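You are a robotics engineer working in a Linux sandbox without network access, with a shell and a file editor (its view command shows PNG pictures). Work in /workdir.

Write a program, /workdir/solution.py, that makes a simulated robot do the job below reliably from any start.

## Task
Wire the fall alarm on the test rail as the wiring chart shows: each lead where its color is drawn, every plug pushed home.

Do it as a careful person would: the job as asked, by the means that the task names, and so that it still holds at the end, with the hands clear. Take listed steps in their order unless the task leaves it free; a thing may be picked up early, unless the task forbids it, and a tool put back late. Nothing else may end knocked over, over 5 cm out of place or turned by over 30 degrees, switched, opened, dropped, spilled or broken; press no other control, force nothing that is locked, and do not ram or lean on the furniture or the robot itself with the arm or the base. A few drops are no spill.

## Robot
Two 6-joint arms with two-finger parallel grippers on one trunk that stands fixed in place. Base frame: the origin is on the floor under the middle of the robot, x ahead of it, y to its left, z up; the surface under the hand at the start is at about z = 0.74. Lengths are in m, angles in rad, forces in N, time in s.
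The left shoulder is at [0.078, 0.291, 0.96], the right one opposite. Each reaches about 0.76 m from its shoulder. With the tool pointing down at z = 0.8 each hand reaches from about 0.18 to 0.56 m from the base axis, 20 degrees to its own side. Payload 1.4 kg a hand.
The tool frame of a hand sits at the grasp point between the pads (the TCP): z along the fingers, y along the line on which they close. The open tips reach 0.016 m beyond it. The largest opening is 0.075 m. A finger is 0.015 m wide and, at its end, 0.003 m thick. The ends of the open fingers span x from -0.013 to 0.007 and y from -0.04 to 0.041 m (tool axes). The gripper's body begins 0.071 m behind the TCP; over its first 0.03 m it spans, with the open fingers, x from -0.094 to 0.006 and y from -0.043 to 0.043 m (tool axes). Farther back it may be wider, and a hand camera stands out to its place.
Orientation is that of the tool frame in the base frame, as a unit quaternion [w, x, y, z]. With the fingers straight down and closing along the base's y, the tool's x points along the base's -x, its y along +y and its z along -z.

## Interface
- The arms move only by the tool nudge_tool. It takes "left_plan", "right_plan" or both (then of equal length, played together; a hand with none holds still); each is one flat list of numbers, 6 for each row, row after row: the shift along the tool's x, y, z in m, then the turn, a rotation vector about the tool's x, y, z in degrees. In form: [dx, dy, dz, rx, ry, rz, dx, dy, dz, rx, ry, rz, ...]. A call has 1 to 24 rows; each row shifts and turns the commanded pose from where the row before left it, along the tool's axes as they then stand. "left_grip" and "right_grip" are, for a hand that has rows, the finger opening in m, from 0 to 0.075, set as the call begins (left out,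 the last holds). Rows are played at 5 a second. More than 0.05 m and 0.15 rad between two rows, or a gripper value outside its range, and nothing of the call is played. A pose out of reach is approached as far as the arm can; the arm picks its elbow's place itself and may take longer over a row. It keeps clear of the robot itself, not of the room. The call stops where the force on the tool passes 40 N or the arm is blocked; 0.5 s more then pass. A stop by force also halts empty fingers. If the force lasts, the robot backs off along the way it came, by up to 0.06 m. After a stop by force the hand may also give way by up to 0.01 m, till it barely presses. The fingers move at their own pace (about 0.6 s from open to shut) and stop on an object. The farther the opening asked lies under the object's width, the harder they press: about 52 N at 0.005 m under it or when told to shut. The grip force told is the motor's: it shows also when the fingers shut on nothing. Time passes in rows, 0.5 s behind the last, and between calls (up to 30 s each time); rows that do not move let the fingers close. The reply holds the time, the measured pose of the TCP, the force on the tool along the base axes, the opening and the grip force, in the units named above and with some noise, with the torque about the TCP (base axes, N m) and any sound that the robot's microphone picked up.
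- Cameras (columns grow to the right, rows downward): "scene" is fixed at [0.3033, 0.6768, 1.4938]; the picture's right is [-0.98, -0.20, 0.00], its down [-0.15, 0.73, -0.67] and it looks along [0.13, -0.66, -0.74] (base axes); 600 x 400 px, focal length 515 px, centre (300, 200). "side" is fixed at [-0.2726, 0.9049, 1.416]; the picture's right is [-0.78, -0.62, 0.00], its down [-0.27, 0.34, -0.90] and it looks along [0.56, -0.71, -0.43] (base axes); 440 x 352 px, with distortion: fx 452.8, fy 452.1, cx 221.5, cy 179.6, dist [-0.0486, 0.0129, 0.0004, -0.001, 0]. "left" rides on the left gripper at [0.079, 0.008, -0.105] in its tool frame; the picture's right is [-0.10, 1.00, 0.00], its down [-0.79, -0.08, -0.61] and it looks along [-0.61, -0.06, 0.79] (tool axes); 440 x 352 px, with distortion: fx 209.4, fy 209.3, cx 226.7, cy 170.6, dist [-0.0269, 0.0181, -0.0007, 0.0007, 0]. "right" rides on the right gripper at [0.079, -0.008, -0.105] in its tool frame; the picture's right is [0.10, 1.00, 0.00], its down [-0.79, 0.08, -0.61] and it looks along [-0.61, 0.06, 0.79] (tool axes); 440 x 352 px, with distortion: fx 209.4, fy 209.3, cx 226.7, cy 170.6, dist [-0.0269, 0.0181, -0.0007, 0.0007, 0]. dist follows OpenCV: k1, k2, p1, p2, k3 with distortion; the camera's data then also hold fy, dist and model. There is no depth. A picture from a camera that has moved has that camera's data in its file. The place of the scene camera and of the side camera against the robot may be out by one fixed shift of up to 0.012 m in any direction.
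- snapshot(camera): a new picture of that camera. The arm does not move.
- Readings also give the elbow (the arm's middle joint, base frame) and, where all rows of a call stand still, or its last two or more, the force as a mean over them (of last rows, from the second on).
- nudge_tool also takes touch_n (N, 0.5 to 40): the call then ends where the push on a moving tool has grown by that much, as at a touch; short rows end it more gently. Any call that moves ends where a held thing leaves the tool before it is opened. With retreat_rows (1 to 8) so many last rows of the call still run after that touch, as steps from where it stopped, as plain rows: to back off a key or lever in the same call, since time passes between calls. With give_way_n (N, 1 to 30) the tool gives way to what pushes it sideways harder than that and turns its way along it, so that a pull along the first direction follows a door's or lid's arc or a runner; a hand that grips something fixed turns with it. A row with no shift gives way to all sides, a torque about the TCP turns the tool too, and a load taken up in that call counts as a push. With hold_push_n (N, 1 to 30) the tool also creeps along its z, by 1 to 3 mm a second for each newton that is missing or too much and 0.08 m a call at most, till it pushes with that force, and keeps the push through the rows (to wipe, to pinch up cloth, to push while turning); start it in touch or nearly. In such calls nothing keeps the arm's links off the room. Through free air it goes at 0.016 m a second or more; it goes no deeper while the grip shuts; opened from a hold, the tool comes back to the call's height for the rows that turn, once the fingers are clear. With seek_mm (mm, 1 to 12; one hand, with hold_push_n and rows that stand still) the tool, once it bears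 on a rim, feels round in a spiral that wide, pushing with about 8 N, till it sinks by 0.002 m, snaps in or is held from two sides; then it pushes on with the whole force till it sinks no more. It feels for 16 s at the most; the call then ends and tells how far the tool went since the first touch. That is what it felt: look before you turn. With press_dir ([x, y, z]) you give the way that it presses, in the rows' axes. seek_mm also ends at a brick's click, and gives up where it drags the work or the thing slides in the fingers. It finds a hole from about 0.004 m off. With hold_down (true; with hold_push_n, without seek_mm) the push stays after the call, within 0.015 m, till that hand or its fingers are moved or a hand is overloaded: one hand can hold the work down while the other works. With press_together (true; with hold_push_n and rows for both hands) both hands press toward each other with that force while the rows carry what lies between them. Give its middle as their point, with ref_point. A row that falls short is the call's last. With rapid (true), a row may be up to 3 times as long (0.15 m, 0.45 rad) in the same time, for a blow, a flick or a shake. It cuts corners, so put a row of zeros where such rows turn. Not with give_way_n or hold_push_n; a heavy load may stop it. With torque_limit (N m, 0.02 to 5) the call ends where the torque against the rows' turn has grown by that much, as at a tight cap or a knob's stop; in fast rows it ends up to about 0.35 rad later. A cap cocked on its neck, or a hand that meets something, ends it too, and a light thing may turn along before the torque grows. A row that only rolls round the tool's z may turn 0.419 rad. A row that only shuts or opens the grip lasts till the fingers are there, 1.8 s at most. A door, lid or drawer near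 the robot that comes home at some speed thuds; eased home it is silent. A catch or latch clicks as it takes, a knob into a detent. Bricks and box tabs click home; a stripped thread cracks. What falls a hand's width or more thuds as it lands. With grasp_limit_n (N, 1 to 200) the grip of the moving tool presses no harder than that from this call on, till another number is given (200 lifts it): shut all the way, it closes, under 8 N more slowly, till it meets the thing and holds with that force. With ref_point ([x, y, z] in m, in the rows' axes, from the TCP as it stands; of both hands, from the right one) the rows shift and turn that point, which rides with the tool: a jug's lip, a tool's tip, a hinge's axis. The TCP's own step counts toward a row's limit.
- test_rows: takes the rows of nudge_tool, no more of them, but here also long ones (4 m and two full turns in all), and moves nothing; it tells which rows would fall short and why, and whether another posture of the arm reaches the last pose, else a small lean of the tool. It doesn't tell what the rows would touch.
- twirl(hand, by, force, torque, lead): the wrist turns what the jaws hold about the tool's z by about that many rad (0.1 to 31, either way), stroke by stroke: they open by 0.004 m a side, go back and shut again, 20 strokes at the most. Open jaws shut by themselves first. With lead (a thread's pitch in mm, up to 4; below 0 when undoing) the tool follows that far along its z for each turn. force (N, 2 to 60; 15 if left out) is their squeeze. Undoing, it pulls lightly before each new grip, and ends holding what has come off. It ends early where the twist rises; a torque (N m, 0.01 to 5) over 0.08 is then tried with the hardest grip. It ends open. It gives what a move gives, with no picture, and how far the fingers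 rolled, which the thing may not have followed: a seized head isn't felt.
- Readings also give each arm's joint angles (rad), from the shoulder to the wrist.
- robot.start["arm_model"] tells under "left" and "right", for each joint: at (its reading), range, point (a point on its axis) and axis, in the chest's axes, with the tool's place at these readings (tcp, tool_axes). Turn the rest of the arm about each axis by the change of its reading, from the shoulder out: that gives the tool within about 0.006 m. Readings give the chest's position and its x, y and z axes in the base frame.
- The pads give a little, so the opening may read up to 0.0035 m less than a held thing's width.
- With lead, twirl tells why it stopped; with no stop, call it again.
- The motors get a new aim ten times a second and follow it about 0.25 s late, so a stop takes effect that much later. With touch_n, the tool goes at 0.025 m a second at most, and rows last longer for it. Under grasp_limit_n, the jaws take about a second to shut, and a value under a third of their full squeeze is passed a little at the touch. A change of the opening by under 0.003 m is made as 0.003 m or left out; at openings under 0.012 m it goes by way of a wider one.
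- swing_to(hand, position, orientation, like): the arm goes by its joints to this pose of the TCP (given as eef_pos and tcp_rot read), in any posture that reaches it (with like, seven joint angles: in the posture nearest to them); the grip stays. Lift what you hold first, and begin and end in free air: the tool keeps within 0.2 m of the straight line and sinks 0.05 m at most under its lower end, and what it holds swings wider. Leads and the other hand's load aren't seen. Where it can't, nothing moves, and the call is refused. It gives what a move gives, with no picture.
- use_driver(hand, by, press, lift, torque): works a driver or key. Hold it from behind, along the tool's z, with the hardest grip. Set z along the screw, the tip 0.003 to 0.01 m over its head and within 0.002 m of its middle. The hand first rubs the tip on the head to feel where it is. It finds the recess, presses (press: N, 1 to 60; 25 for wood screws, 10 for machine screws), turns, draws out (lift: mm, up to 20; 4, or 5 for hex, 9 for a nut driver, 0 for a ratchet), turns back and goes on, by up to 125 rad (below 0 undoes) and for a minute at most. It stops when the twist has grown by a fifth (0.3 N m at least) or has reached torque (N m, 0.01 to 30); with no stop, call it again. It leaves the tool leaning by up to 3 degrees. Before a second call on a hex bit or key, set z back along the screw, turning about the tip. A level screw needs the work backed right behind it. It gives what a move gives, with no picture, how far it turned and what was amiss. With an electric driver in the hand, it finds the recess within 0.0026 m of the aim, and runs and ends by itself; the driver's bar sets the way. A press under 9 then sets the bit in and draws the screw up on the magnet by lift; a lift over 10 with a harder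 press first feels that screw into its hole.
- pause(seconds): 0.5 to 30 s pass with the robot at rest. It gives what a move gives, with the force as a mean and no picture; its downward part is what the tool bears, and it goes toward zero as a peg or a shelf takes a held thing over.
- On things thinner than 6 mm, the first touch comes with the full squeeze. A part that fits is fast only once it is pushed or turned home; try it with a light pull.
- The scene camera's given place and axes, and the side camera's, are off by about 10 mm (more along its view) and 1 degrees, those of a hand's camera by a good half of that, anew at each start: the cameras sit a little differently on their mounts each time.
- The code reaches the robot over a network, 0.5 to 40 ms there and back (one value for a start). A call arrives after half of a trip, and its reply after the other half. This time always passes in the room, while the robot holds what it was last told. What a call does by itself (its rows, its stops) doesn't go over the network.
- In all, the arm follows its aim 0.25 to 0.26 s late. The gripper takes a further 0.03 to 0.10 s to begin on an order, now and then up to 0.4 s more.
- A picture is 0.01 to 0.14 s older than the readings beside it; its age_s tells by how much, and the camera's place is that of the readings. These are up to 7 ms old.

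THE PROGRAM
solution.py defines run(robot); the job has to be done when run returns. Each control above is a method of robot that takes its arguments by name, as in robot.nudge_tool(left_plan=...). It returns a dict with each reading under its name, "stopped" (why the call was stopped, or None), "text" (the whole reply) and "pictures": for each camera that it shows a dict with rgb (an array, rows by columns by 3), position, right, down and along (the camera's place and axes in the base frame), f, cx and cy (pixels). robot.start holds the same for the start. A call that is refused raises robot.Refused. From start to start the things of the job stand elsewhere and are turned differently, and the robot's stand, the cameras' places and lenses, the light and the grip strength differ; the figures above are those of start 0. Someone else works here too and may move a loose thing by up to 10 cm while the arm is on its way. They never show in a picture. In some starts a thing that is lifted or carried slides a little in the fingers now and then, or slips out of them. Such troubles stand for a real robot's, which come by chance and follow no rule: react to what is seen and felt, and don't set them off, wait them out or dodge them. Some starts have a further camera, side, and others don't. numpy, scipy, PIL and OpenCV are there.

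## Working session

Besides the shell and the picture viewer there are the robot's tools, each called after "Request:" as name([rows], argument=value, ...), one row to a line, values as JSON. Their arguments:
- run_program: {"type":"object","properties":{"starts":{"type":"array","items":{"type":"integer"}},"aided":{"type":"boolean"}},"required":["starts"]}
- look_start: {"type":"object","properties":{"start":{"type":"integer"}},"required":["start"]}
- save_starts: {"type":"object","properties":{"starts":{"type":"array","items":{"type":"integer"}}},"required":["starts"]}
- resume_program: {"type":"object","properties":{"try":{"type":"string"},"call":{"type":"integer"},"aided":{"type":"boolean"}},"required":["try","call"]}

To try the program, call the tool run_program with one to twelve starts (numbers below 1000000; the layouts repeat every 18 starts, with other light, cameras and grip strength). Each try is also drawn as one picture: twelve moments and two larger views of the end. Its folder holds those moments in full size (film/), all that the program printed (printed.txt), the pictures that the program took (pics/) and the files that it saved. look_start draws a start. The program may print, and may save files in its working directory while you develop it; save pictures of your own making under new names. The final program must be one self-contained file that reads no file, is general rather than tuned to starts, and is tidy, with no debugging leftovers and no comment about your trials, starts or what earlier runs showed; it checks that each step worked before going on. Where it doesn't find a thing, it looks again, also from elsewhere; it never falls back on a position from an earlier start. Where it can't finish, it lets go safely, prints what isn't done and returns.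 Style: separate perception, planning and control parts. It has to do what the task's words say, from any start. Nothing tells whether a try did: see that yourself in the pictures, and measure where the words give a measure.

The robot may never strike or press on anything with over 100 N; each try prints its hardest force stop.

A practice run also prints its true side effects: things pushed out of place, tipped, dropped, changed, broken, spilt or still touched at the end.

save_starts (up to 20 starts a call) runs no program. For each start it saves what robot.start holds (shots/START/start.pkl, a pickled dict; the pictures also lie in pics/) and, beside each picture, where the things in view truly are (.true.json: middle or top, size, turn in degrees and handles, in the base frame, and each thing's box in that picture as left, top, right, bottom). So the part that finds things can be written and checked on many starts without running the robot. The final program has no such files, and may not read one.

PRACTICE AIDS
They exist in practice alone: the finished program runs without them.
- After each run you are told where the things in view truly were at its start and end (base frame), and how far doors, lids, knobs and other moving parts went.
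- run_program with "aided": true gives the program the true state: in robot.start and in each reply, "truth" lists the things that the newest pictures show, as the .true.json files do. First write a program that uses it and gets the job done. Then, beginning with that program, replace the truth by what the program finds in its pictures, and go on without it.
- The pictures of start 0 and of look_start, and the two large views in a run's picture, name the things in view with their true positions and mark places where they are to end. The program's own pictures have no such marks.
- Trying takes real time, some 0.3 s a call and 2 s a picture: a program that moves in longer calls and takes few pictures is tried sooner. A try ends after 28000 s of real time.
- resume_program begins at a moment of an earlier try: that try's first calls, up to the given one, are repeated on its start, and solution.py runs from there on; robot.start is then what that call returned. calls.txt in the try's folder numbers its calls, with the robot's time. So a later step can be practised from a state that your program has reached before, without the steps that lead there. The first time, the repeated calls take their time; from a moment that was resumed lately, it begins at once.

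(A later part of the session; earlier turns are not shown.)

View /workdir/v/m0.png

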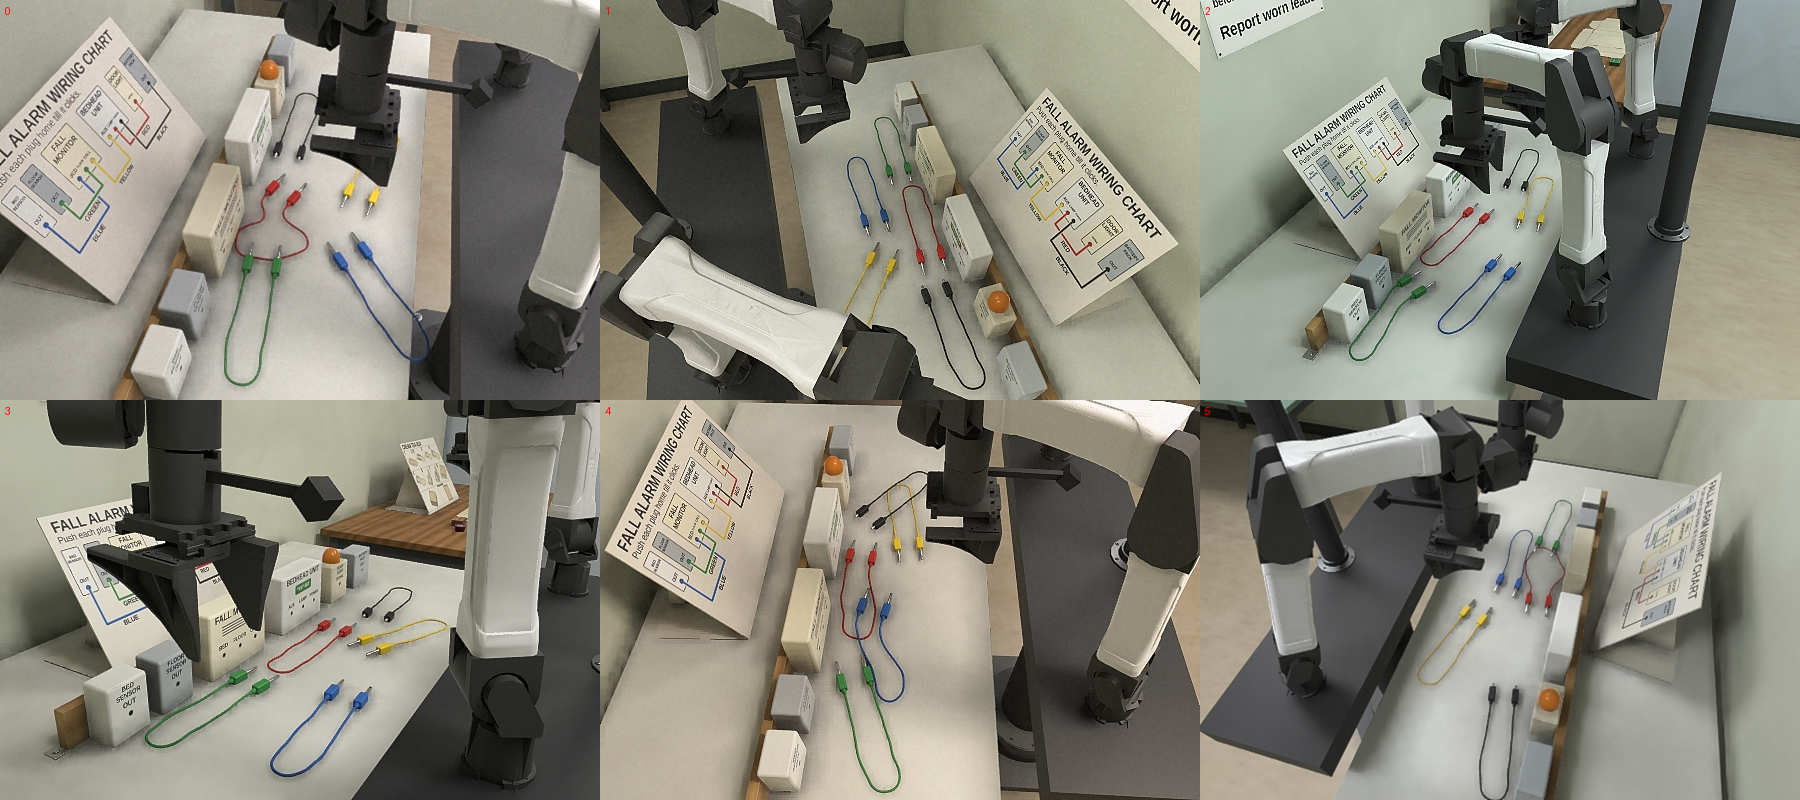

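View /workdir/v/m1.png

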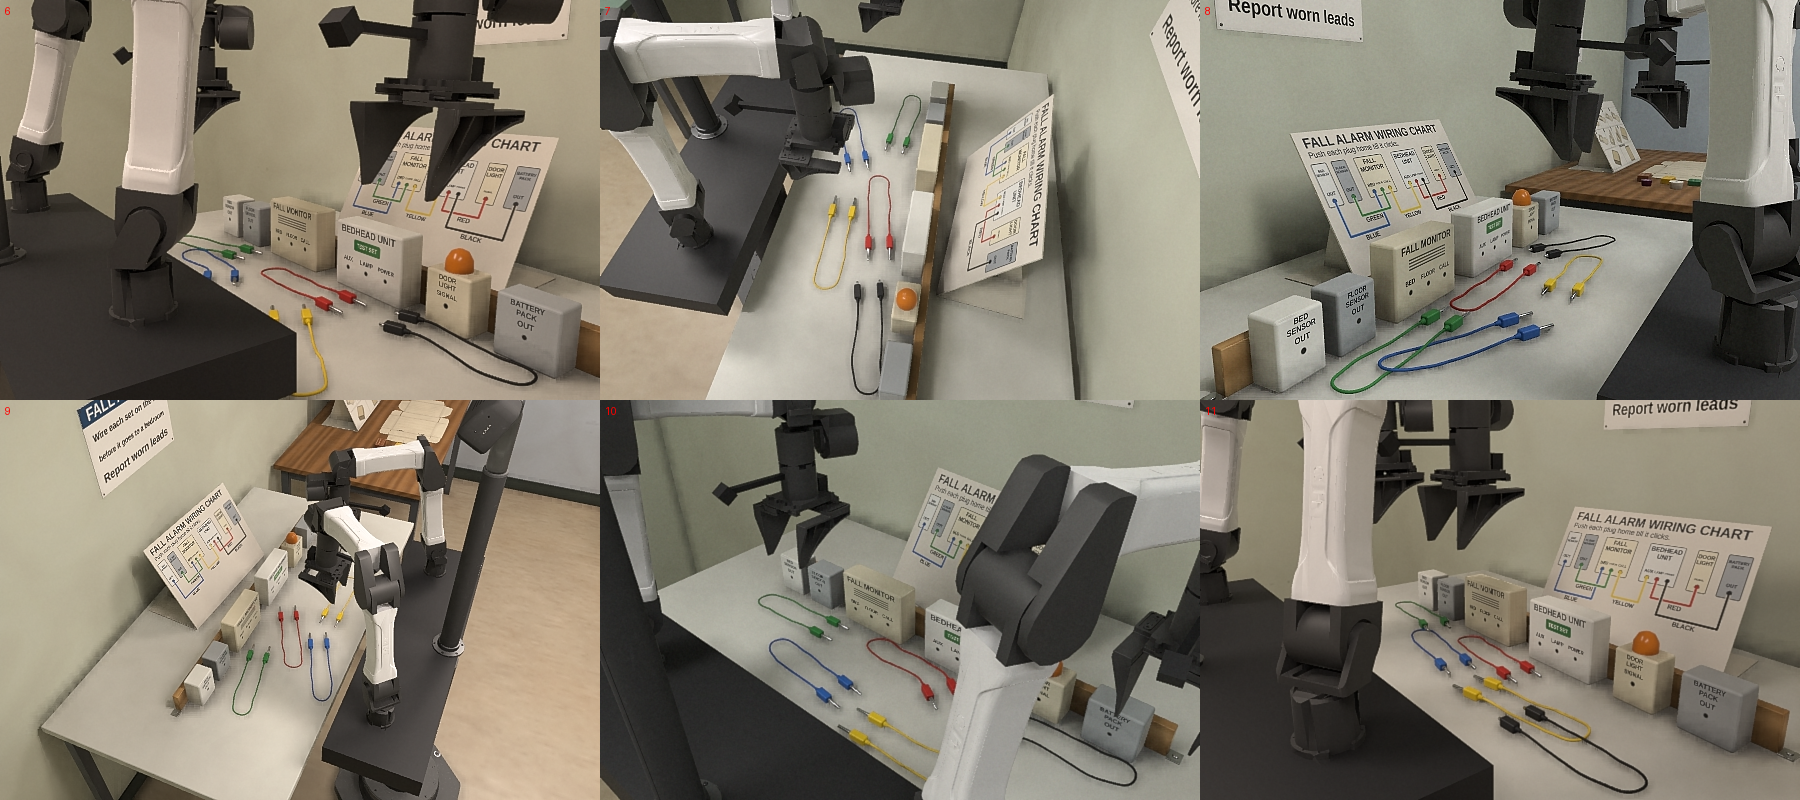

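View /workdir/v/m2.png

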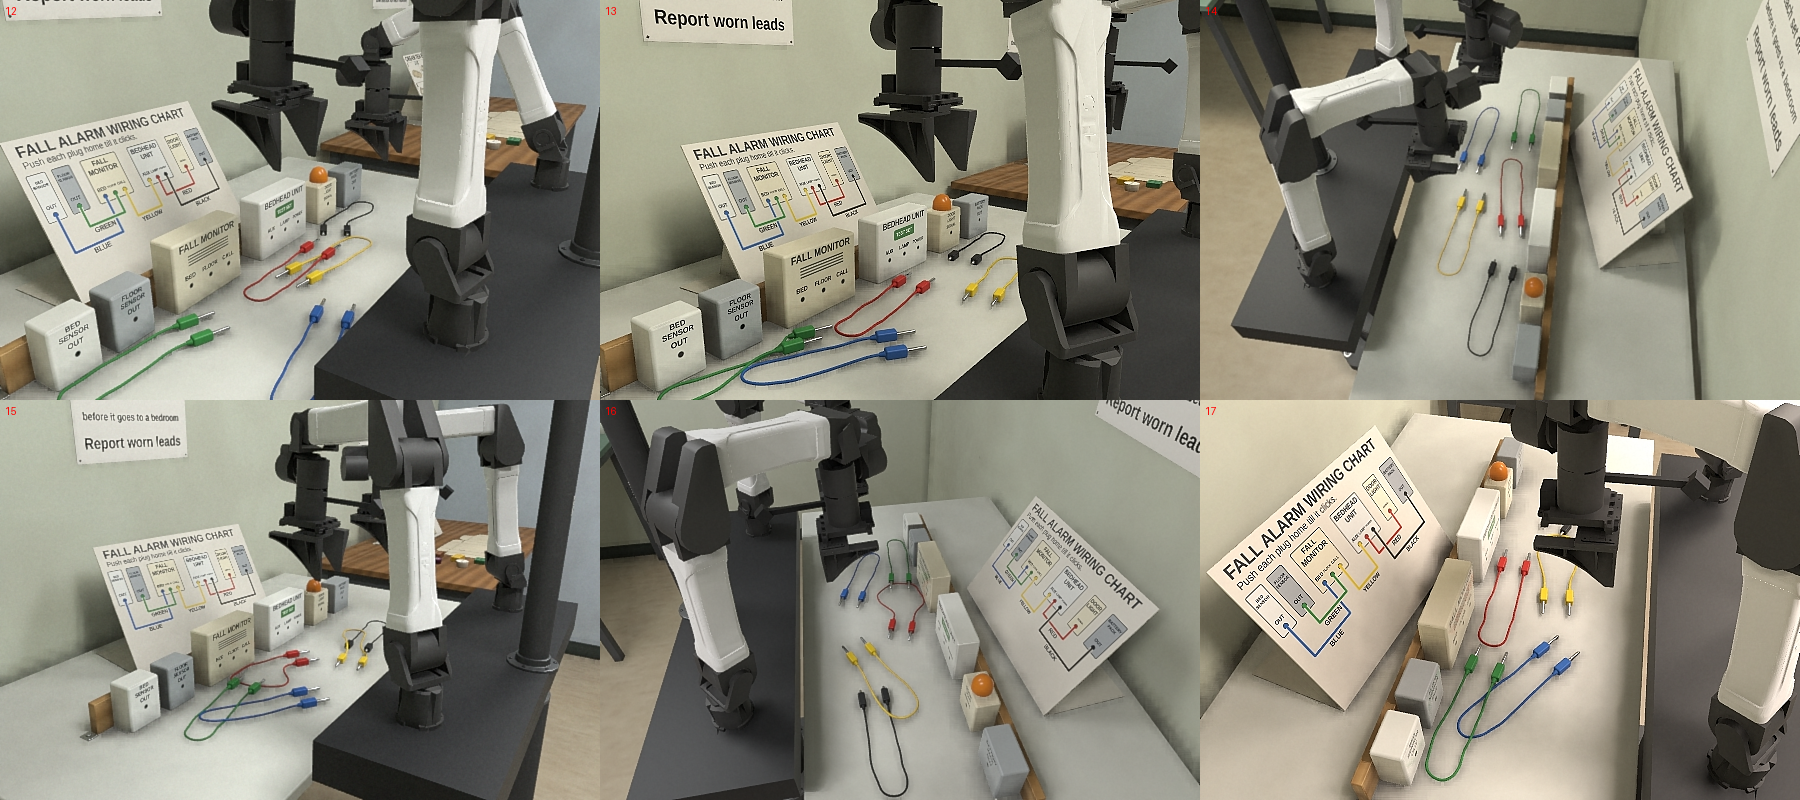

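```bash
mkdir -p /workdir/dev; cd /workdir; cat > solution.py <<'EOF'
import numpy as np, time, pickle, os
from scipy.spatial.transform import Rotation as Rot
def qR(q): return Rot.from_quat([q[1],q[2],q[3],q[0]]).as_matrix()
def toolR(yaw,tilt):
    R0=np.diag([-1.,1,-1])
    return Rot.from_euler('z',yaw,degrees=True).as_matrix()@Rot.from_euler('y',-tilt,degrees=True).as_matrix()@R0
def run(robot):
    print(os.getcwd(), os.listdir('.'), os.path.exists('/workdir/dev'), os.cpu_count())
    st=robot.start
    cmd={h:(np.array(st[h+'_eef_pos']),qR(st[h+'_tcp_rot'])) for h in('left','right')}
    log=[]
    def move(h,p,R,grip=None,still=2):
        p0,R0=cmd[h]; p=np.array(p,float)
        rv=Rot.from_matrix(R0.T@R).as_rotvec()
        n=int(max(1,np.ceil(np.linalg.norm(p-p0)/0.03),np.ceil(np.linalg.norm(rv)/0.12)))
        rows=[];Rc=R0
        for i in range(n):
            rows+=list(Rc.T@(p-p0)/n)+list(np.degrees(rv/n)); Rc=Rc@Rot.from_rotvec(rv/n).as_matrix()
        rows+=[0]*6*still
        kw={h+'_plan':[float(x) for x in rows]}
        if grip is not None: kw[h+'_grip']=grip
        t=time.time(); r=robot.nudge_tool(**kw); cmd[h]=(p,R)
        print('move',h,p,n,'dt %.2f'%(time.time()-t),'clock',r['clock'],'err',np.round((np.array(r[h+'_eef_pos'])-p)*1000,1),np.round(np.degrees(Rot.from_matrix(qR(r[h+'_tcp_rot'])@R.T).as_rotvec()),2),r[h+'_wrist_force'],r['stopped'],list(r.get('pictures',{})))
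        return r
    def snap(c):
        t=time.time(); r=robot.snapshot(camera=c); print('snap dt %.2f'%(time.time()-t), r.get('clock')); log.append(r); return r
    r=move('left',[0.33,0.2,0.95],toolR(0,30)); print(r['text']); print({k:v for k,v in r.items() if k not in('text','pictures')})
    r=snap('left'); print(r['text']); print(list(r))
    for y in (0.3,0.2,0.1,0.0):
        move('left',[0.42,y,0.84],toolR(0,30)); snap('left')
    move('left',[0.47,0.12,0.80],toolR(0,30)); snap('left'); snap('scene'); snap('side')
    move('left',[0.47,0.12,0.80],toolR(0,30),grip=0.015,still=5); snap('left'); snap('scene'); snap('side')
    move('left',[0.3,0.3,0.95],toolR(0,30),grip=0.075)
    move('right',[0.33,-0.3,0.95],toolR(0,30)); snap('right')
    for y in (-0.35,-0.25,-0.15,-0.05):
        move('right',[0.42,y,0.84],toolR(0,30)); snap('right')
    r=robot.test_rows(right_plan=[0,0,0.5,0,0,0]); print(r)
    pickle.dump(log,open('log.pkl','wb'))
EOF
```

```text
(no output)
```

Request:
run_program(starts=[0], aided=true)

```text
start 0: the program ran to its end; ended at 27 s after 30 calls; force stops 0; side effects: none; picture: runs/002_start0/film.png
truly, at the start (base frame, m): blue lead middle [0.247, 0.218, 0.743]; blue plug middle [0.348, 0.132, 0.747], turned -141.0 degrees; blue plug middle [0.309, 0.1, 0.747], turned -141.0 degrees; green lead middle [0.463, 0.295, 0.743]; green plug middle [0.497, 0.166, 0.747], turned -176.0 degrees; green plug middle [0.447, 0.163, 0.747], turned -176.0 degrees; yellow lead middle [0.303, -0.139, 0.743]; yellow plug middle [0.302, -0.006, 0.747], turned -10.0 degrees; yellow plug middle [0.351, -0.015, 0.747], turned -10.0 degrees; red lead middle [0.474, 0.102, 0.743]; red plug middle [0.492, -0.015, 0.747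], turned 159.0 degrees; red plug middle [0.446, 0.003, 0.747], turned 159.0 degrees; black lead middle [0.483, -0.235, 0.743]; black plug middle [0.461, -0.113, 0.747], turned -1.0 degrees; black plug middle [0.511, -0.115, 0.747], turned -1.0 degrees
truly, at the end (base frame, m): blue lead middle [0.247, 0.218, 0.743]; blue plug middle [0.348, 0.132, 0.747], turned -141.0 degrees; blue plug middle [0.309, 0.1, 0.747], turned -141.0 degrees; green lead middle [0.463, 0.295, 0.743]; green plug middle [0.497, 0.166, 0.747], turned -176.0 degrees; green plug middle [0.447, 0.163, 0.747], turned -176.0 degrees; yellow lead middle [0.303, -0.139, 0.743]; yellow plug middle [0.351, -0.015, 0.747], turned -10.0 degrees; red lead middle [0.474, 0.102, 0.743]; red plug middle [0.492, -0.015, 0.747], turned 159.0 degrees; red plug middle [0.446, 0.003, 0.747], turned 159.0 degrees; black lead middle [0.483, -0.235, 0.743]; black plug middle [0.461, -0.113, 0.747], turned -1.0 degrees; black plug middle [0.511, -0.115, 0.747], turned -1.0 degrees; wiring chart middle [0.774, 0.082, 0.873], turned -92.0 degrees
e from here)', 'truth': [{'name': 'blue lead', 'centre': [0.247, 0.218, 0.743], 'corners': [[0.184, 0.276, 0.741], [0.288, 0.126, 0.747], [0.327, 0.157, 0.747], [0.207, 0.294, 0.742]], 'top_z': 0.748}, {'name': 'blue plug', 'centre': [0.348, 0.132, 0.747], 'size': [0.015, 0.015, 0.07], 'yaw': -141.0, 'tilt': 90, 'foot_top_z': [0.74, 0.755]}, {'name': 'blue plug', 'centre': [0.309, 0.1, 0.747], 'size': [0.015, 0.015, 0.07], 'yaw': -141.0, 'tilt': 90, 'foot_top_z': [0.74, 0.755]}, {'name': 'green lead', 'centre': [0.463, 0.295, 0.743], 'corners': [[0.437, 0.375, 0.742], [0.445, 0.196, 0.747], [0.495, 0.199, 0.747], [0.473, 0.376, 0.742]], 'top_z': 0.748}, {'name': 'green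 plug', 'centre': [0.497, 0.166, 0.747], 'size': [0.015, 0.015, 0.07], 'yaw': -176.0, 'tilt': 90, 'foot_top_z': [0.74, 0.755]}, {'name': 'green plug', 'centre': [0.447, 0.163, 0.747], 'size': [0.015, 0.015, 0.07], 'yaw': -176.0, 'tilt': 90, 'foot_top_z': [0.74, 0.755]}, {'name': 'yellow lead', 'centre': [0.303, -0.139, 0.743], 'corners': [[0.266, -0.21, 0.742], [0.31, -0.217, 0.742], [0.345, -0.048, 0.747], [0.296, -0.039, 0.747]], 'top_z': 0.748}, {'name': 'yellow plug', 'centre': [0.302, -0.006, 0.747], 'size': [0.015, 0.015, 0.07], 'yaw': -10.0, 'tilt': 90, 'foot_top_z': [0.74, 0.755]}, {'name': 'yellow plug', 'centre': [0.351, -0.015, 0.747], 'size': [0.015, 0.015, 0.07], 'yaw': -10.0, 'tilt': 90, 'foot_top_z': [0.74, 0.755]}, {'name': 'red lead', 'centre': [0.474, 0.102, 0.743], 'corners': [[0.406, 0.102, 0.742], [0.504, 0.016, 0.748], [0.526, 0.146, 0.742], [0.446, 0.153, 0.742]], 'top_z': 0.748}, {'name': 'red plug', 'centre': [0.492, -0.015, 0.747], 'size': [0.015, 0.015, 0.07], 'yaw': 159.0, 'tilt': 90, 'foot_top_z': [0.74, 0.755]}, {'name': 'red plug', 'centre': [0.446, 0.003, 0.747], 'size': [0.015, 0.015, 0.07], 'yaw': 159.0, 'tilt': 90, 'foot_top_z': [0.74, 0.755]}, {'name': 'black lead', 'centre': [0.483, -0.235, 0.743], 'corners': [[0.46, -0.136, 0.747], [0.466, -0.314, 0.742], [0.502, -0.316, 0.742], [0.51, -0.137, 0.747]], 'top_z': 0.748}, {'name': 'black plug', 'centre': [0.461, -0.113, 0.747], 'size': [0.015, 0.015, 0.05], 'yaw': -1.0, 'tilt': 90, 'foot_top_z': [0.74, 0.755]}, {'name': 'black plug', 'centre': [0.511, -0.115, 0.747], 'size': [0.015, 0.015, 0.05], 'yaw': -1.0, 'tilt': 90, 'foot_top_z': [0.74, 0.755]}, {'name': 'wiring chart', 'centre': [0.774, 0.082, 0.873], 'size': [0.42, 0.193, 0.265], 'yaw': -92.0, 'tilt': 0, 'foot_top_z': [0.74, 1.005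]}], 'pictures': {}}
```

```bash
cd /workdir/runs/002_start0; ls . pics film; cut -c1-420 printed.txt | head -70; cut -c1-200 calls.txt | head -8
```

```text
.:
calls.txt
film
film.png
log.pkl
pics
printed.txt
solution.py

film:
00_0s.png
01_6s.png
02_6s.png
03_11s.png
04_12s.png
05_12s.png
06_14s.png
07_14s.png
08_19s.png
09_25s.png
10_25s.png
11_27s.png

pics:
000_left.json
000_left.png
000_right.json
000_right.png
000_scene.json
000_scene.png
000_side.json
000_side.png
002_left.json
002_left.png
004_left.json
004_left.png
007_left.json
007_left.png
009_left.json
009_left.png
011_left.json
011_left.png
014_left.json
014_left.png
015_scene.json
015_scene.png
016_side.json
016_side.png
018_left.json
018_left.png
019_scene.json
019_scene.png
020_side.json
020_side.png
024_right.json
024_right.png
026_right.json
026_right.png
028_right.json
028_right.png
031_right.json
031_right.png
033_right.json
033_right.png
/workdir/runs/002_start0 ['.link', 'solution.py', 'printed.txt', 'pics'] True 2
move left [0.33 0.2  0.95] 5 dt 1.02 clock 1.9 err [-2.8 -2.6 -0.7] [-0.19  1.51 -0.17] [2.1, -1.3, 0.8] None []
clock: 1.9
left_eef_pos: [0.3272, 0.1974, 0.9493]
left_tcp_rot: [0.246, 0.001, 0.969, -0.002]
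left_wrist_force: [2.1, -1.3, 0.8]
left_mean force: [0.83, -1.05, 0.32]
left_moment: [-0.02, 0.01, -0.01]
left_grip_width: 0.075
left_grasp_force: 0.0
left_joint angles: [0.422, -0.208, 0.0, 2.161, 0.726, 1.765, 0.377]
left_elbow: [0.0281, 0.314, 1.2179]
right_eef_pos: [0.2692, -0.45, 1.0149]
right_tcp_rot: [-0.006, 0.005, 1.0, -0.003]
right_wrist_force: [-0.3, 0.5, -0.6]
right_mean force: [0.2, -0.35, 0.39]
right_moment: [-0.05, 0.0, 0.0]
right_grip_width: 0.075
right_grasp_force: 0.1
right_joint angles: [-0.531, 0.099, 0.0, 1.585, 1.464, 1.581, -0.52]
right_elbow: [0.0998, -0.3229, 1.2231]
left joints allow a turn about the tool's z of: [2.618, -1.745]
chest position: [0.0002, -0.0001, 0.9601]
chest axes: [[1.0, 0.0, 0.0], [0.0, 1.0, 0.0], [0.0, 0.0, 1.0]]
{'stopped': None, 'clock': 1.9, 'left_eef_pos': [0.3272, 0.1974, 0.9493], 'left_tcp_rot': [0.246, 0.001, 0.969, -0.002], 'left_wrist_force': [2.1, -1.3, 0.8], 'left_mean force': [0.83, -1.05, 0.32], 'left_moment': [-0.02, 0.01, -0.01], 'left_grip_width': 0.075, 'left_grasp_force': 0.0, 'left_joint angles': [0.422, -0.208, 0.0, 2.161, 0.726, 1.765, 0.377], 'left_elbow': [0.0281, 0.314, 1.2179], 'right_eef_pos': [0.269
snap dt 0.54 None
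taken
['stopped', 'text', 'taken', 'truth', 'pictures']
move left [0.42 0.3  0.84] 6 dt 1.23 clock 4.1 err [-9.5  0.  -1.8] [0.29 1.4  0.67] [-1.4, -0.9, -0.8] None []
snap dt 0.37 None
move left [0.42 0.2  0.84] 4 dt 0.96 clock 5.9 err [-1.4 -1.2  2. ] [-0.52 -0.49 -0.73] [-1.1, 0.3, 0.7] None []
snap dt 0.45 None
move left [0.42 0.1  0.84] 4 dt 1.03 clock 7.7 err [-1.3 -0.5  2.5] [-0.77 -0.27 -0.68] [-1.5, 1.2, 0.9] None []
snap dt 0.35 None
move left [0.42 0.   0.84] 4 dt 0.90 clock 9.5 err [-2.1 -1.   4.2] [-0.91 -0.13 -0.6 ] [-2.1, 2.3, -0.5] None []
snap dt 0.39 None
move left [0.47 0.12 0.8 ] 5 dt 1.00 clock 11.5 err [-1.2  1.9 -3. ] [0.6  0.82 0.87] [1.5, -0.8, -0.4] None []
snap dt 0.49 None
snap dt 0.33 None
snap dt 0.28 None
move left [0.47 0.12 0.8 ] 1 dt 1.20 clock 13.8 err [-1.3  1.7 -3. ] [0.63 0.82 0.76] [1.1, -0.4, -0.6] None []
snap dt 0.36 None
snap dt 0.30 None
snap dt 0.30 None
move left [0.3  0.3  0.95] 10 dt 1.60 clock 16.8 err [4.7 0.2 1.5] [ 0.21 -0.85  0.53] [0.7, -0.9, -0.2] None []
move right [ 0.33 -0.3   0.95] 6 dt 1.23 clock 19.0 err [-0.3  1.2  0.1] [0.49 1.04 0.84] [1.1, -0.9, 0.3] None []
snap dt 0.48 None
move right [ 0.42 -0.35  0.84] 6 dt 1.20 clock 21.1 err [-9.   1.4 -1.9] [ 0.01  1.18 -0.47] [-1.6, 1.1, 0.7] None []
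snap dt 0.35 None
move right [ 0.42 -0.25  0.84] 4 dt 0.97 clock 22.9 err [-6.9 -0.1 -1.1] [0.49 0.45 0.84] [-1.6, -0.9, -0.2] None []
snap dt 0.34 None
move right [ 0.42 -0.15  0.84] 4 dt 0.93 clock 24.7 err [-2.7  1.8  2. ] [ 0.82 -0.38  0.93] [-1.9, -0.6, 0.2] None []
snap dt 0.45 None
move right [ 0.42 -0.05  0.84] 4 dt 0.98 clock 26.5 err [-2.   1.2  3.7] [ 1.1  -0.27  0.77] [-1.8, -1.2, 1.1] None []
snap dt 0.34 None
{'stopped': None, 'text': 'right hand would fall short: row 1 (row 1: the arm is stretched; short by 0.171 m and 0.0 rad; no clear posture reaches the last pose from here)', 'right hand would fall short': 'row 1 (row 1: the arm is stretched; short by 0.171 m and 0.0 rad; no clear posture reaches the last pose from here)', 'truth': [{'name': 'blue lead', 'centre': [0.247, 0.218, 0.743], 'corners': [[0.184, 0.276, 0.74
1 1.9 s nudge_tool
2 2.0 s snapshot
3 4.1 s nudge_tool
4 4.2 s snapshot
5 5.9 s nudge_tool
6 6.0 s snapshot
7 7.7 s nudge_tool
8 7.7 s snapshot
```

```bash
cd /workdir; cat > dev/mont.py <<'EOF'
import sys
from PIL import Image, ImageDraw
def mont(files,out,scale=1.0,cols=3,rot=True,crop=None):
    ims=[]
    for f in files:
        im=Image.open(f).convert('RGB')
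        if rot and ('left' in f or 'right' in f): im=im.rotate(180)
        if crop: im=im.crop(crop)
        im=im.resize((int(im.width*scale),int(im.height*scale)),Image.BICUBIC)
        ImageDraw.Draw(im).text((3,3),f.split('/')[-1],fill=(255,0,255))
        ims.append(im)
    w=max(i.width for i in ims);h=max(i.height for i in ims)
    cols=min(cols,len(ims))
    W=Image.new('RGB',(w*cols,h*((len(ims)+cols-1)//cols)))
    for k,im in enumerate(ims): W.paste(im,((k%cols)*w,(k//cols)*h))
    W.save(out)
if __name__=='__main__':
    import argparse
    a=argparse.ArgumentParser(); a.add_argument('files',nargs='+'); a.add_argument('-o',default='/workdir/v/m.png'); a.add_argument('-s',type=float,default=1); a.add_argument('-c',type=int,default=3); a.add_argument('-n',action='store_true'); a.add_argument('-k',default=None)
    a=a.parse_args(); mont(a.files,a.o,a.s,a.c,not a.n,tuple(map(int,a.k.split(','))) if a.k else None)
EOF
cd runs/002_start0/pics; python3 /workdir/dev/mont.py 002_left.png 007_left.png 014_left.png 018_left.png 028_right.png 031_right.png -s 1.4; python3 /workdir/dev/mont.py 015_scene.png 016_side.png 019_scene.png 020_side.png -s 1.5 -c 2 -o /workdir/v/m2.png
```

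```text
(no output)
```

View /workdir/v/m.png

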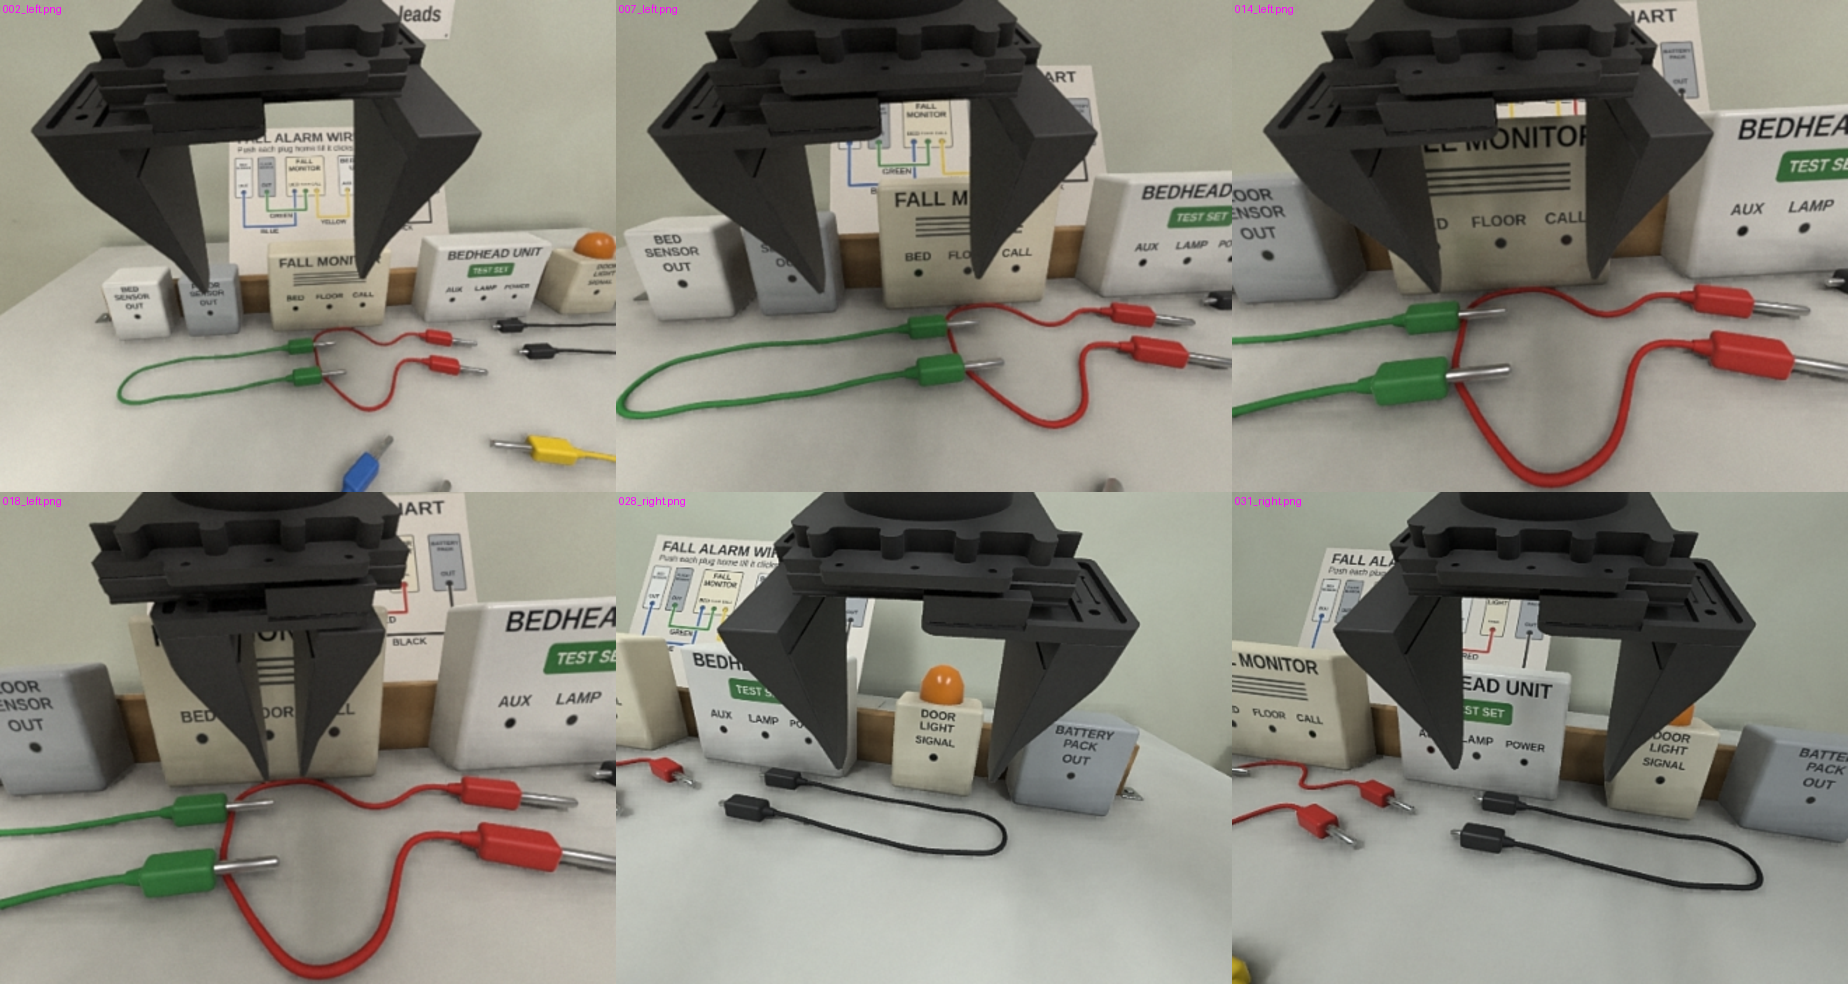

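View /workdir/v/m2.png

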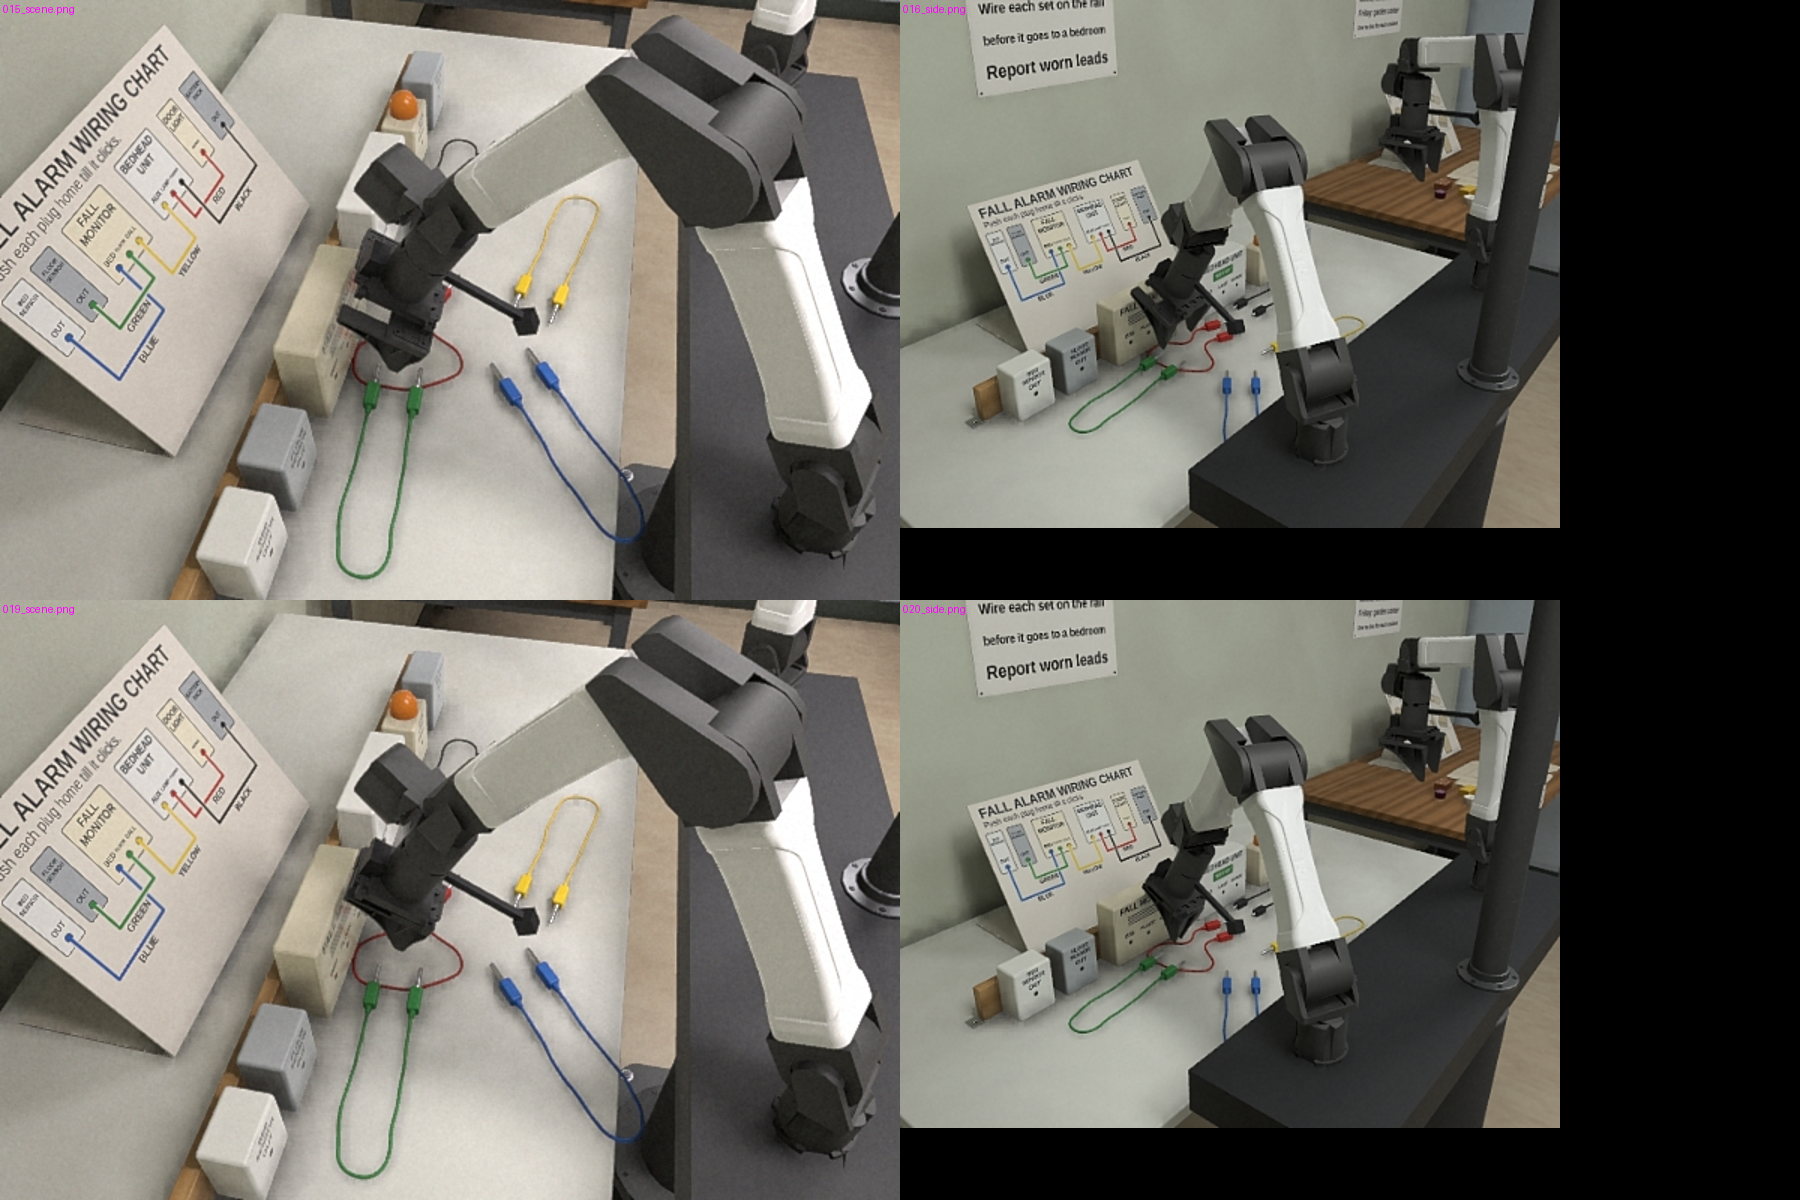

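```bash
cd /workdir; cat > dev/base.py <<'EOF'
import numpy as np, pickle, cv2, glob, os
from scipy.spatial.transform import Rotation as Rot
def qR(q): return Rot.from_quat([q[1],q[2],q[3],q[0]]).as_matrix()
def rv2R(v): return cv2.Rodrigues(np.asarray(v,float))[0]
def R2rv(R): return Rot.from_matrix(R).as_rotvec()
def toolR(yaw,tilt,lean=0):
    return rv2R([0,0,np.radians(yaw)])@rv2R([np.radians(lean),0,0])@rv2R([0,-np.radians(tilt),0])@np.diag([-1.,1,-1])
def T(R,p):
    M=np.eye(4);M[:3,:3]=R;M[:3,3]=p;return M
class Kin:
    J=[0,1,3,4,5,6]
    def __init__(s,start,h):
        m=start['arm_model'][h]; c=np.array(start['chest position'])
        s.at=np.array(m['at'])[s.J]; s.rng=np.array(m['range'])[s.J]
        s.pt=np.array(m['point'])[s.J]+c; s.ax=np.array(m['axis'])[s.J]; s.ax/=np.linalg.norm(s.ax,axis=1)[:,None]
        R=np.array(m['tool_axes']).T; u,_,v=np.linalg.svd(R); s.T0=T(u@v,np.array(m['tcp'])+c)
    def fk(s,q,full=False):
        M=np.eye(4);P=[];A=[]
        for i in range(6):
            P.append(M[:3,:3]@s.pt[i]+M[:3,3]);A.append(M[:3,:3]@s.ax[i])
            R=rv2R(s.ax[i]*(q[i]-s.at[i])); M=M@T(R,s.pt[i]-R@s.pt[i])
        M=M@s.T0
        if not full: return M
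        P=np.array(P);A=np.array(A)
        return M,np.hstack([np.cross(A,M[:3,3]-P),A]).T,P
    def ik(s,G,q0=None):
        q=s.at.copy() if q0 is None else q0.copy()
        for it in range(80):
            M,J,_=s.fk(q,True)
            e=np.r_[G[:3,3]-M[:3,3],0.2*R2rv(G[:3,:3]@M[:3,:3].T)]
            if np.linalg.norm(e)<1e-4: break
            J=J*np.r_[1,1,1,.2,.2,.2][:,None]
            d=np.linalg.solve(J.T@J+1e-4*np.eye(6),J.T@e); d*=min(1,0.4/np.abs(d).max())
            q=np.clip(q+d,s.rng[:,0],s.rng[:,1])
        return q,np.linalg.norm(e)
def load(p): return pickle.load(open(p,'rb'))
EOF
cat > /tmp/r.py <<'EOF'
import sys; sys.path.insert(0,'/workdir/dev')
from base import *
st=load('/workdir/shots/0/start.pkl')
K=Kin(st,'left')
print(np.round(K.fk(K.at),3))
print('insert pose reach, left arm (tilt 30 / 40): elbow angle')
for tilt in (20,30,40):
  for x in (0.48,0.53):
    print(tilt,x,' '.join('%5.2f:%s'%(y,('%.2f'%q[2]) if e<1e-3 else ' -- ') for y in np.arange(0.4,-0.3,-0.05) for q,e in [K.ik(T(toolR(0,tilt),[x,y,0.78]))]))
print('grasp yaw range, left arm')
for tilt in (15,30):
 for x in (0.25,0.33,0.42,0.50):
  out=[]
  for y in (0.3,0.2,0.1,0,-0.1,-0.2):
    ok=[]
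    for sgn in (1,-1):
        q=K.ik(T(toolR(np.degrees(np.arctan2(y-.3,x-.06)),tilt),[x,y,0.757]))[0]
        a0=int(np.degrees(np.arctan2(y-.3,x-.06))//5*5)
        for yaw in range(a0,a0+sgn*180,sgn*5):
            q,e=K.ik(T(toolR(yaw,tilt),[x,y,0.757]),q)
            if e>1e-3: break
            ok.append(yaw)
    out.append('y%.1f:[%s]'%(y,'%d,%d'%(min(ok),max(ok)) if ok else ''))
  print(tilt,x,' '.join(out))
EOF
python3 /tmp/r.py
```

```text
[[-1.000e+00  1.000e-02  3.000e-03  2.960e-01]
 [ 1.000e-02  1.000e+00  1.000e-03  1.540e-01]
 [-3.000e-03  1.000e-03 -1.000e+00  1.018e+00]
 [ 0.000e+00  0.000e+00  0.000e+00  1.000e+00]]
insert pose reach, left arm (tilt 30 / 40): elbow angle
20 0.48  0.40:1.75  0.35:1.80  0.30:1.82  0.25:1.80  0.20:1.75  0.15:1.66  0.10:1.53  0.05:1.36  0.00:1.12 -0.05:0.76 -0.10: --  -0.15: --  -0.20: --  -0.25: -- 
20 0.53  0.40:1.45  0.35:1.51  0.30:1.52  0.25:1.51  0.20:1.45  0.15:1.35  0.10:1.21  0.05:0.99  0.00:0.63 -0.05: --  -0.10: --  -0.15: --  -0.20: --  -0.25: -- 
30 0.48  0.40:1.97  0.35:2.02  0.30:2.04  0.25:2.02  0.20:1.97  0.15:1.88  0.10:1.76  0.05:1.60  0.00:1.39 -0.05:1.12 -0.10:0.68 -0.15: --  -0.20: --  -0.25: -- 
30 0.53  0.40:1.71  0.35:1.76  0.30:1.78  0.25:1.76  0.20:1.71  0.15:1.62  0.10:1.49  0.05:1.32  0.00:1.08 -0.05:0.69 -0.10: --  -0.15: --  -0.20: --  -0.25: -- 
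40 0.48  0.40:2.16  0.35:2.21  0.30:2.23  0.25:2.21  0.20:2.16  0.15:2.07  0.10:1.95  0.05:1.80  0.00:1.61 -0.05:1.37 -0.10:1.04 -0.15:0.32 -0.20: --  -0.25: -- 
40 0.53  0.40:1.92  0.35:1.98  0.30:1.99  0.25:1.98  0.20:1.92  0.15:1.84  0.10:1.72  0.05:1.56  0.00:1.36 -0.05:1.08 -0.10:0.62 -0.15: --  -0.20: --  -0.25: -- 
grasp yaw range, left arm
15 0.25 y0.3:[-115,115] y0.2:[-145,85] y0.1:[-160,70] y0.0:[-175,55] y-0.1:[-180,50] y-0.2:[-160,20]
15 0.33 y0.3:[-115,115] y0.2:[-135,95] y0.1:[-150,80] y0.0:[-165,65] y-0.1:[-170,60] y-0.2:[]
15 0.42 y0.3:[-115,115] y0.2:[-130,100] y0.1:[-145,85] y0.0:[-155,75] y-0.1:[-130,35] y-0.2:[]
15 0.5 y0.3:[-115,115] y0.2:[-130,100] y0.1:[-140,90] y0.0:[-130,65] y-0.1:[] y-0.2:[]
30 0.25 y0.3:[-100,100] y0.2:[-130,75] y0.1:[-150,55] y0.0:[-165,50] y-0.1:[-170,45] y-0.2:[-155,15]
30 0.33 y0.3:[-105,105] y0.2:[-125,85] y0.1:[-140,70] y0.0:[-155,60] y-0.1:[-165,50] y-0.2:[-125,0]
30 0.42 y0.3:[-105,105] y0.2:[-120,90] y0.1:[-135,80] y0.0:[-145,70] y-0.1:[-130,35] y-0.2:[-70,-40]
30 0.5 y0.3:[-105,105] y0.2:[-120,95] y0.1:[-130,85] y0.0:[-120,50] y-0.1:[-85,0] y-0.2:[]
```

```bash
cd /workdir; cat > dev/rec.py <<'EOF'
"""dev only: wraps the robot and logs every call (pictures stay in pics/ too)."""
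import pickle, time, numpy as np
class Rec:
    def __init__(s,robot):
        s._r=robot; s.start=robot.start; s.Refused=robot.Refused; s.log=[('start',{},robot.start)]
    def __getattr__(s,name):
        f=getattr(s._r,name)
        def g(**kw):
            r=f(**kw); s.log.append((name,kw,r)); return r
        return g
    def save(s): pickle.dump(s.log,open('log.pkl','wb'))
EOF
cat > solution.py <<'EOF'
import sys; sys.path.insert(0,'/workdir/dev')
from base import *
from rec import Rec
def run(robot):
    robot=Rec(robot)
    st=robot.start
    cmd={h:(np.array(st[h+'_eef_pos']),qR(st[h+'_tcp_rot'])) for h in('left','right')}
    def move(h,p,R,grip=None,still=2):
        p0,R0=cmd[h]; p=np.array(p,float)
        rv=Rot.from_matrix(R0.T@R).as_rotvec()
        n=int(max(1,np.ceil(np.linalg.norm(p-p0)/0.03),np.ceil(np.linalg.norm(rv)/0.13)))
        rows=[];Rc=R0
        for i in range(n):
            rows+=list(Rc.T@(p-p0)/n)+list(np.degrees(rv/n)); Rc=Rc@Rot.from_rotvec(rv/n).as_matrix()
        rows+=[0]*6*still
        kw={h+'_plan':[float(x) for x in rows]}
        if grip is not None: kw[h+'_grip']=grip
        r=robot.nudge_tool(**kw); cmd[h]=(p,R)
        print('move',h,p,n,'clock',r['clock'],'err',np.round((np.array(r[h+'_eef_pos'])-p)*1000,1),np.round(np.degrees(Rot.from_matrix(qR(r[h+'_tcp_rot'])@R.T).as_rotvec()),2),r[h+'_wrist_force'],r['stopped'])
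        return r
    rng=np.random.default_rng(1)
    move('right',[0.25,-0.42,1.0],toolR(0,0))
    for h,sg in (('left',1),('right',-1)):
        def go(x,y,z,yaw,tilt,lean=0,grip=None):
            move(h,[x,sg*y,z],toolR(sg*yaw,tilt,sg*lean),grip,still=2 if grip is None else 4); robot.snapshot(camera=h)
        go(0.30,0.2,1.0,0,10)
        for g in (0.05,0.03,0.015,0.0,0.075): go(0.27,0.35,0.9,0,0,grip=g)
        for y in (0.35,0.25,0.15,0.05): go(0.34,y,0.93,0,25)
        for y in (0.02,0.1,0.18,0.26,0.34): go(0.38,y,0.83,0,30)
        for y in (0.34,0.26,0.18,0.1,0.02): go(0.42,y,0.80,0,30)
        for y in (0.05,0.15,0.25): go(0.33,y,0.81,0,20)
        go(0.36,0.25,0.83,-30,25); go(0.38,0.25,0.83,-60,25); go(0.38,0.25,0.82,-85,25); go(0.36,0.1,0.82,-85,25); go(0.36,0.1,0.82,-50,25)
        go(0.36,0.1,0.83,0,25); go(0.36,0.05,0.83,30,25); go(0.36,0.05,0.83,60,15);go(0.36,0.15,0.83,20,10,15);go(0.36,0.15,0.83,0,10,-15)
        go(0.3,0.3,0.92,0,0)
        move(h,[0.25,sg*0.42,1.0],toolR(0,0))
    robot.save()
EOF
```

```text
(no output)
```

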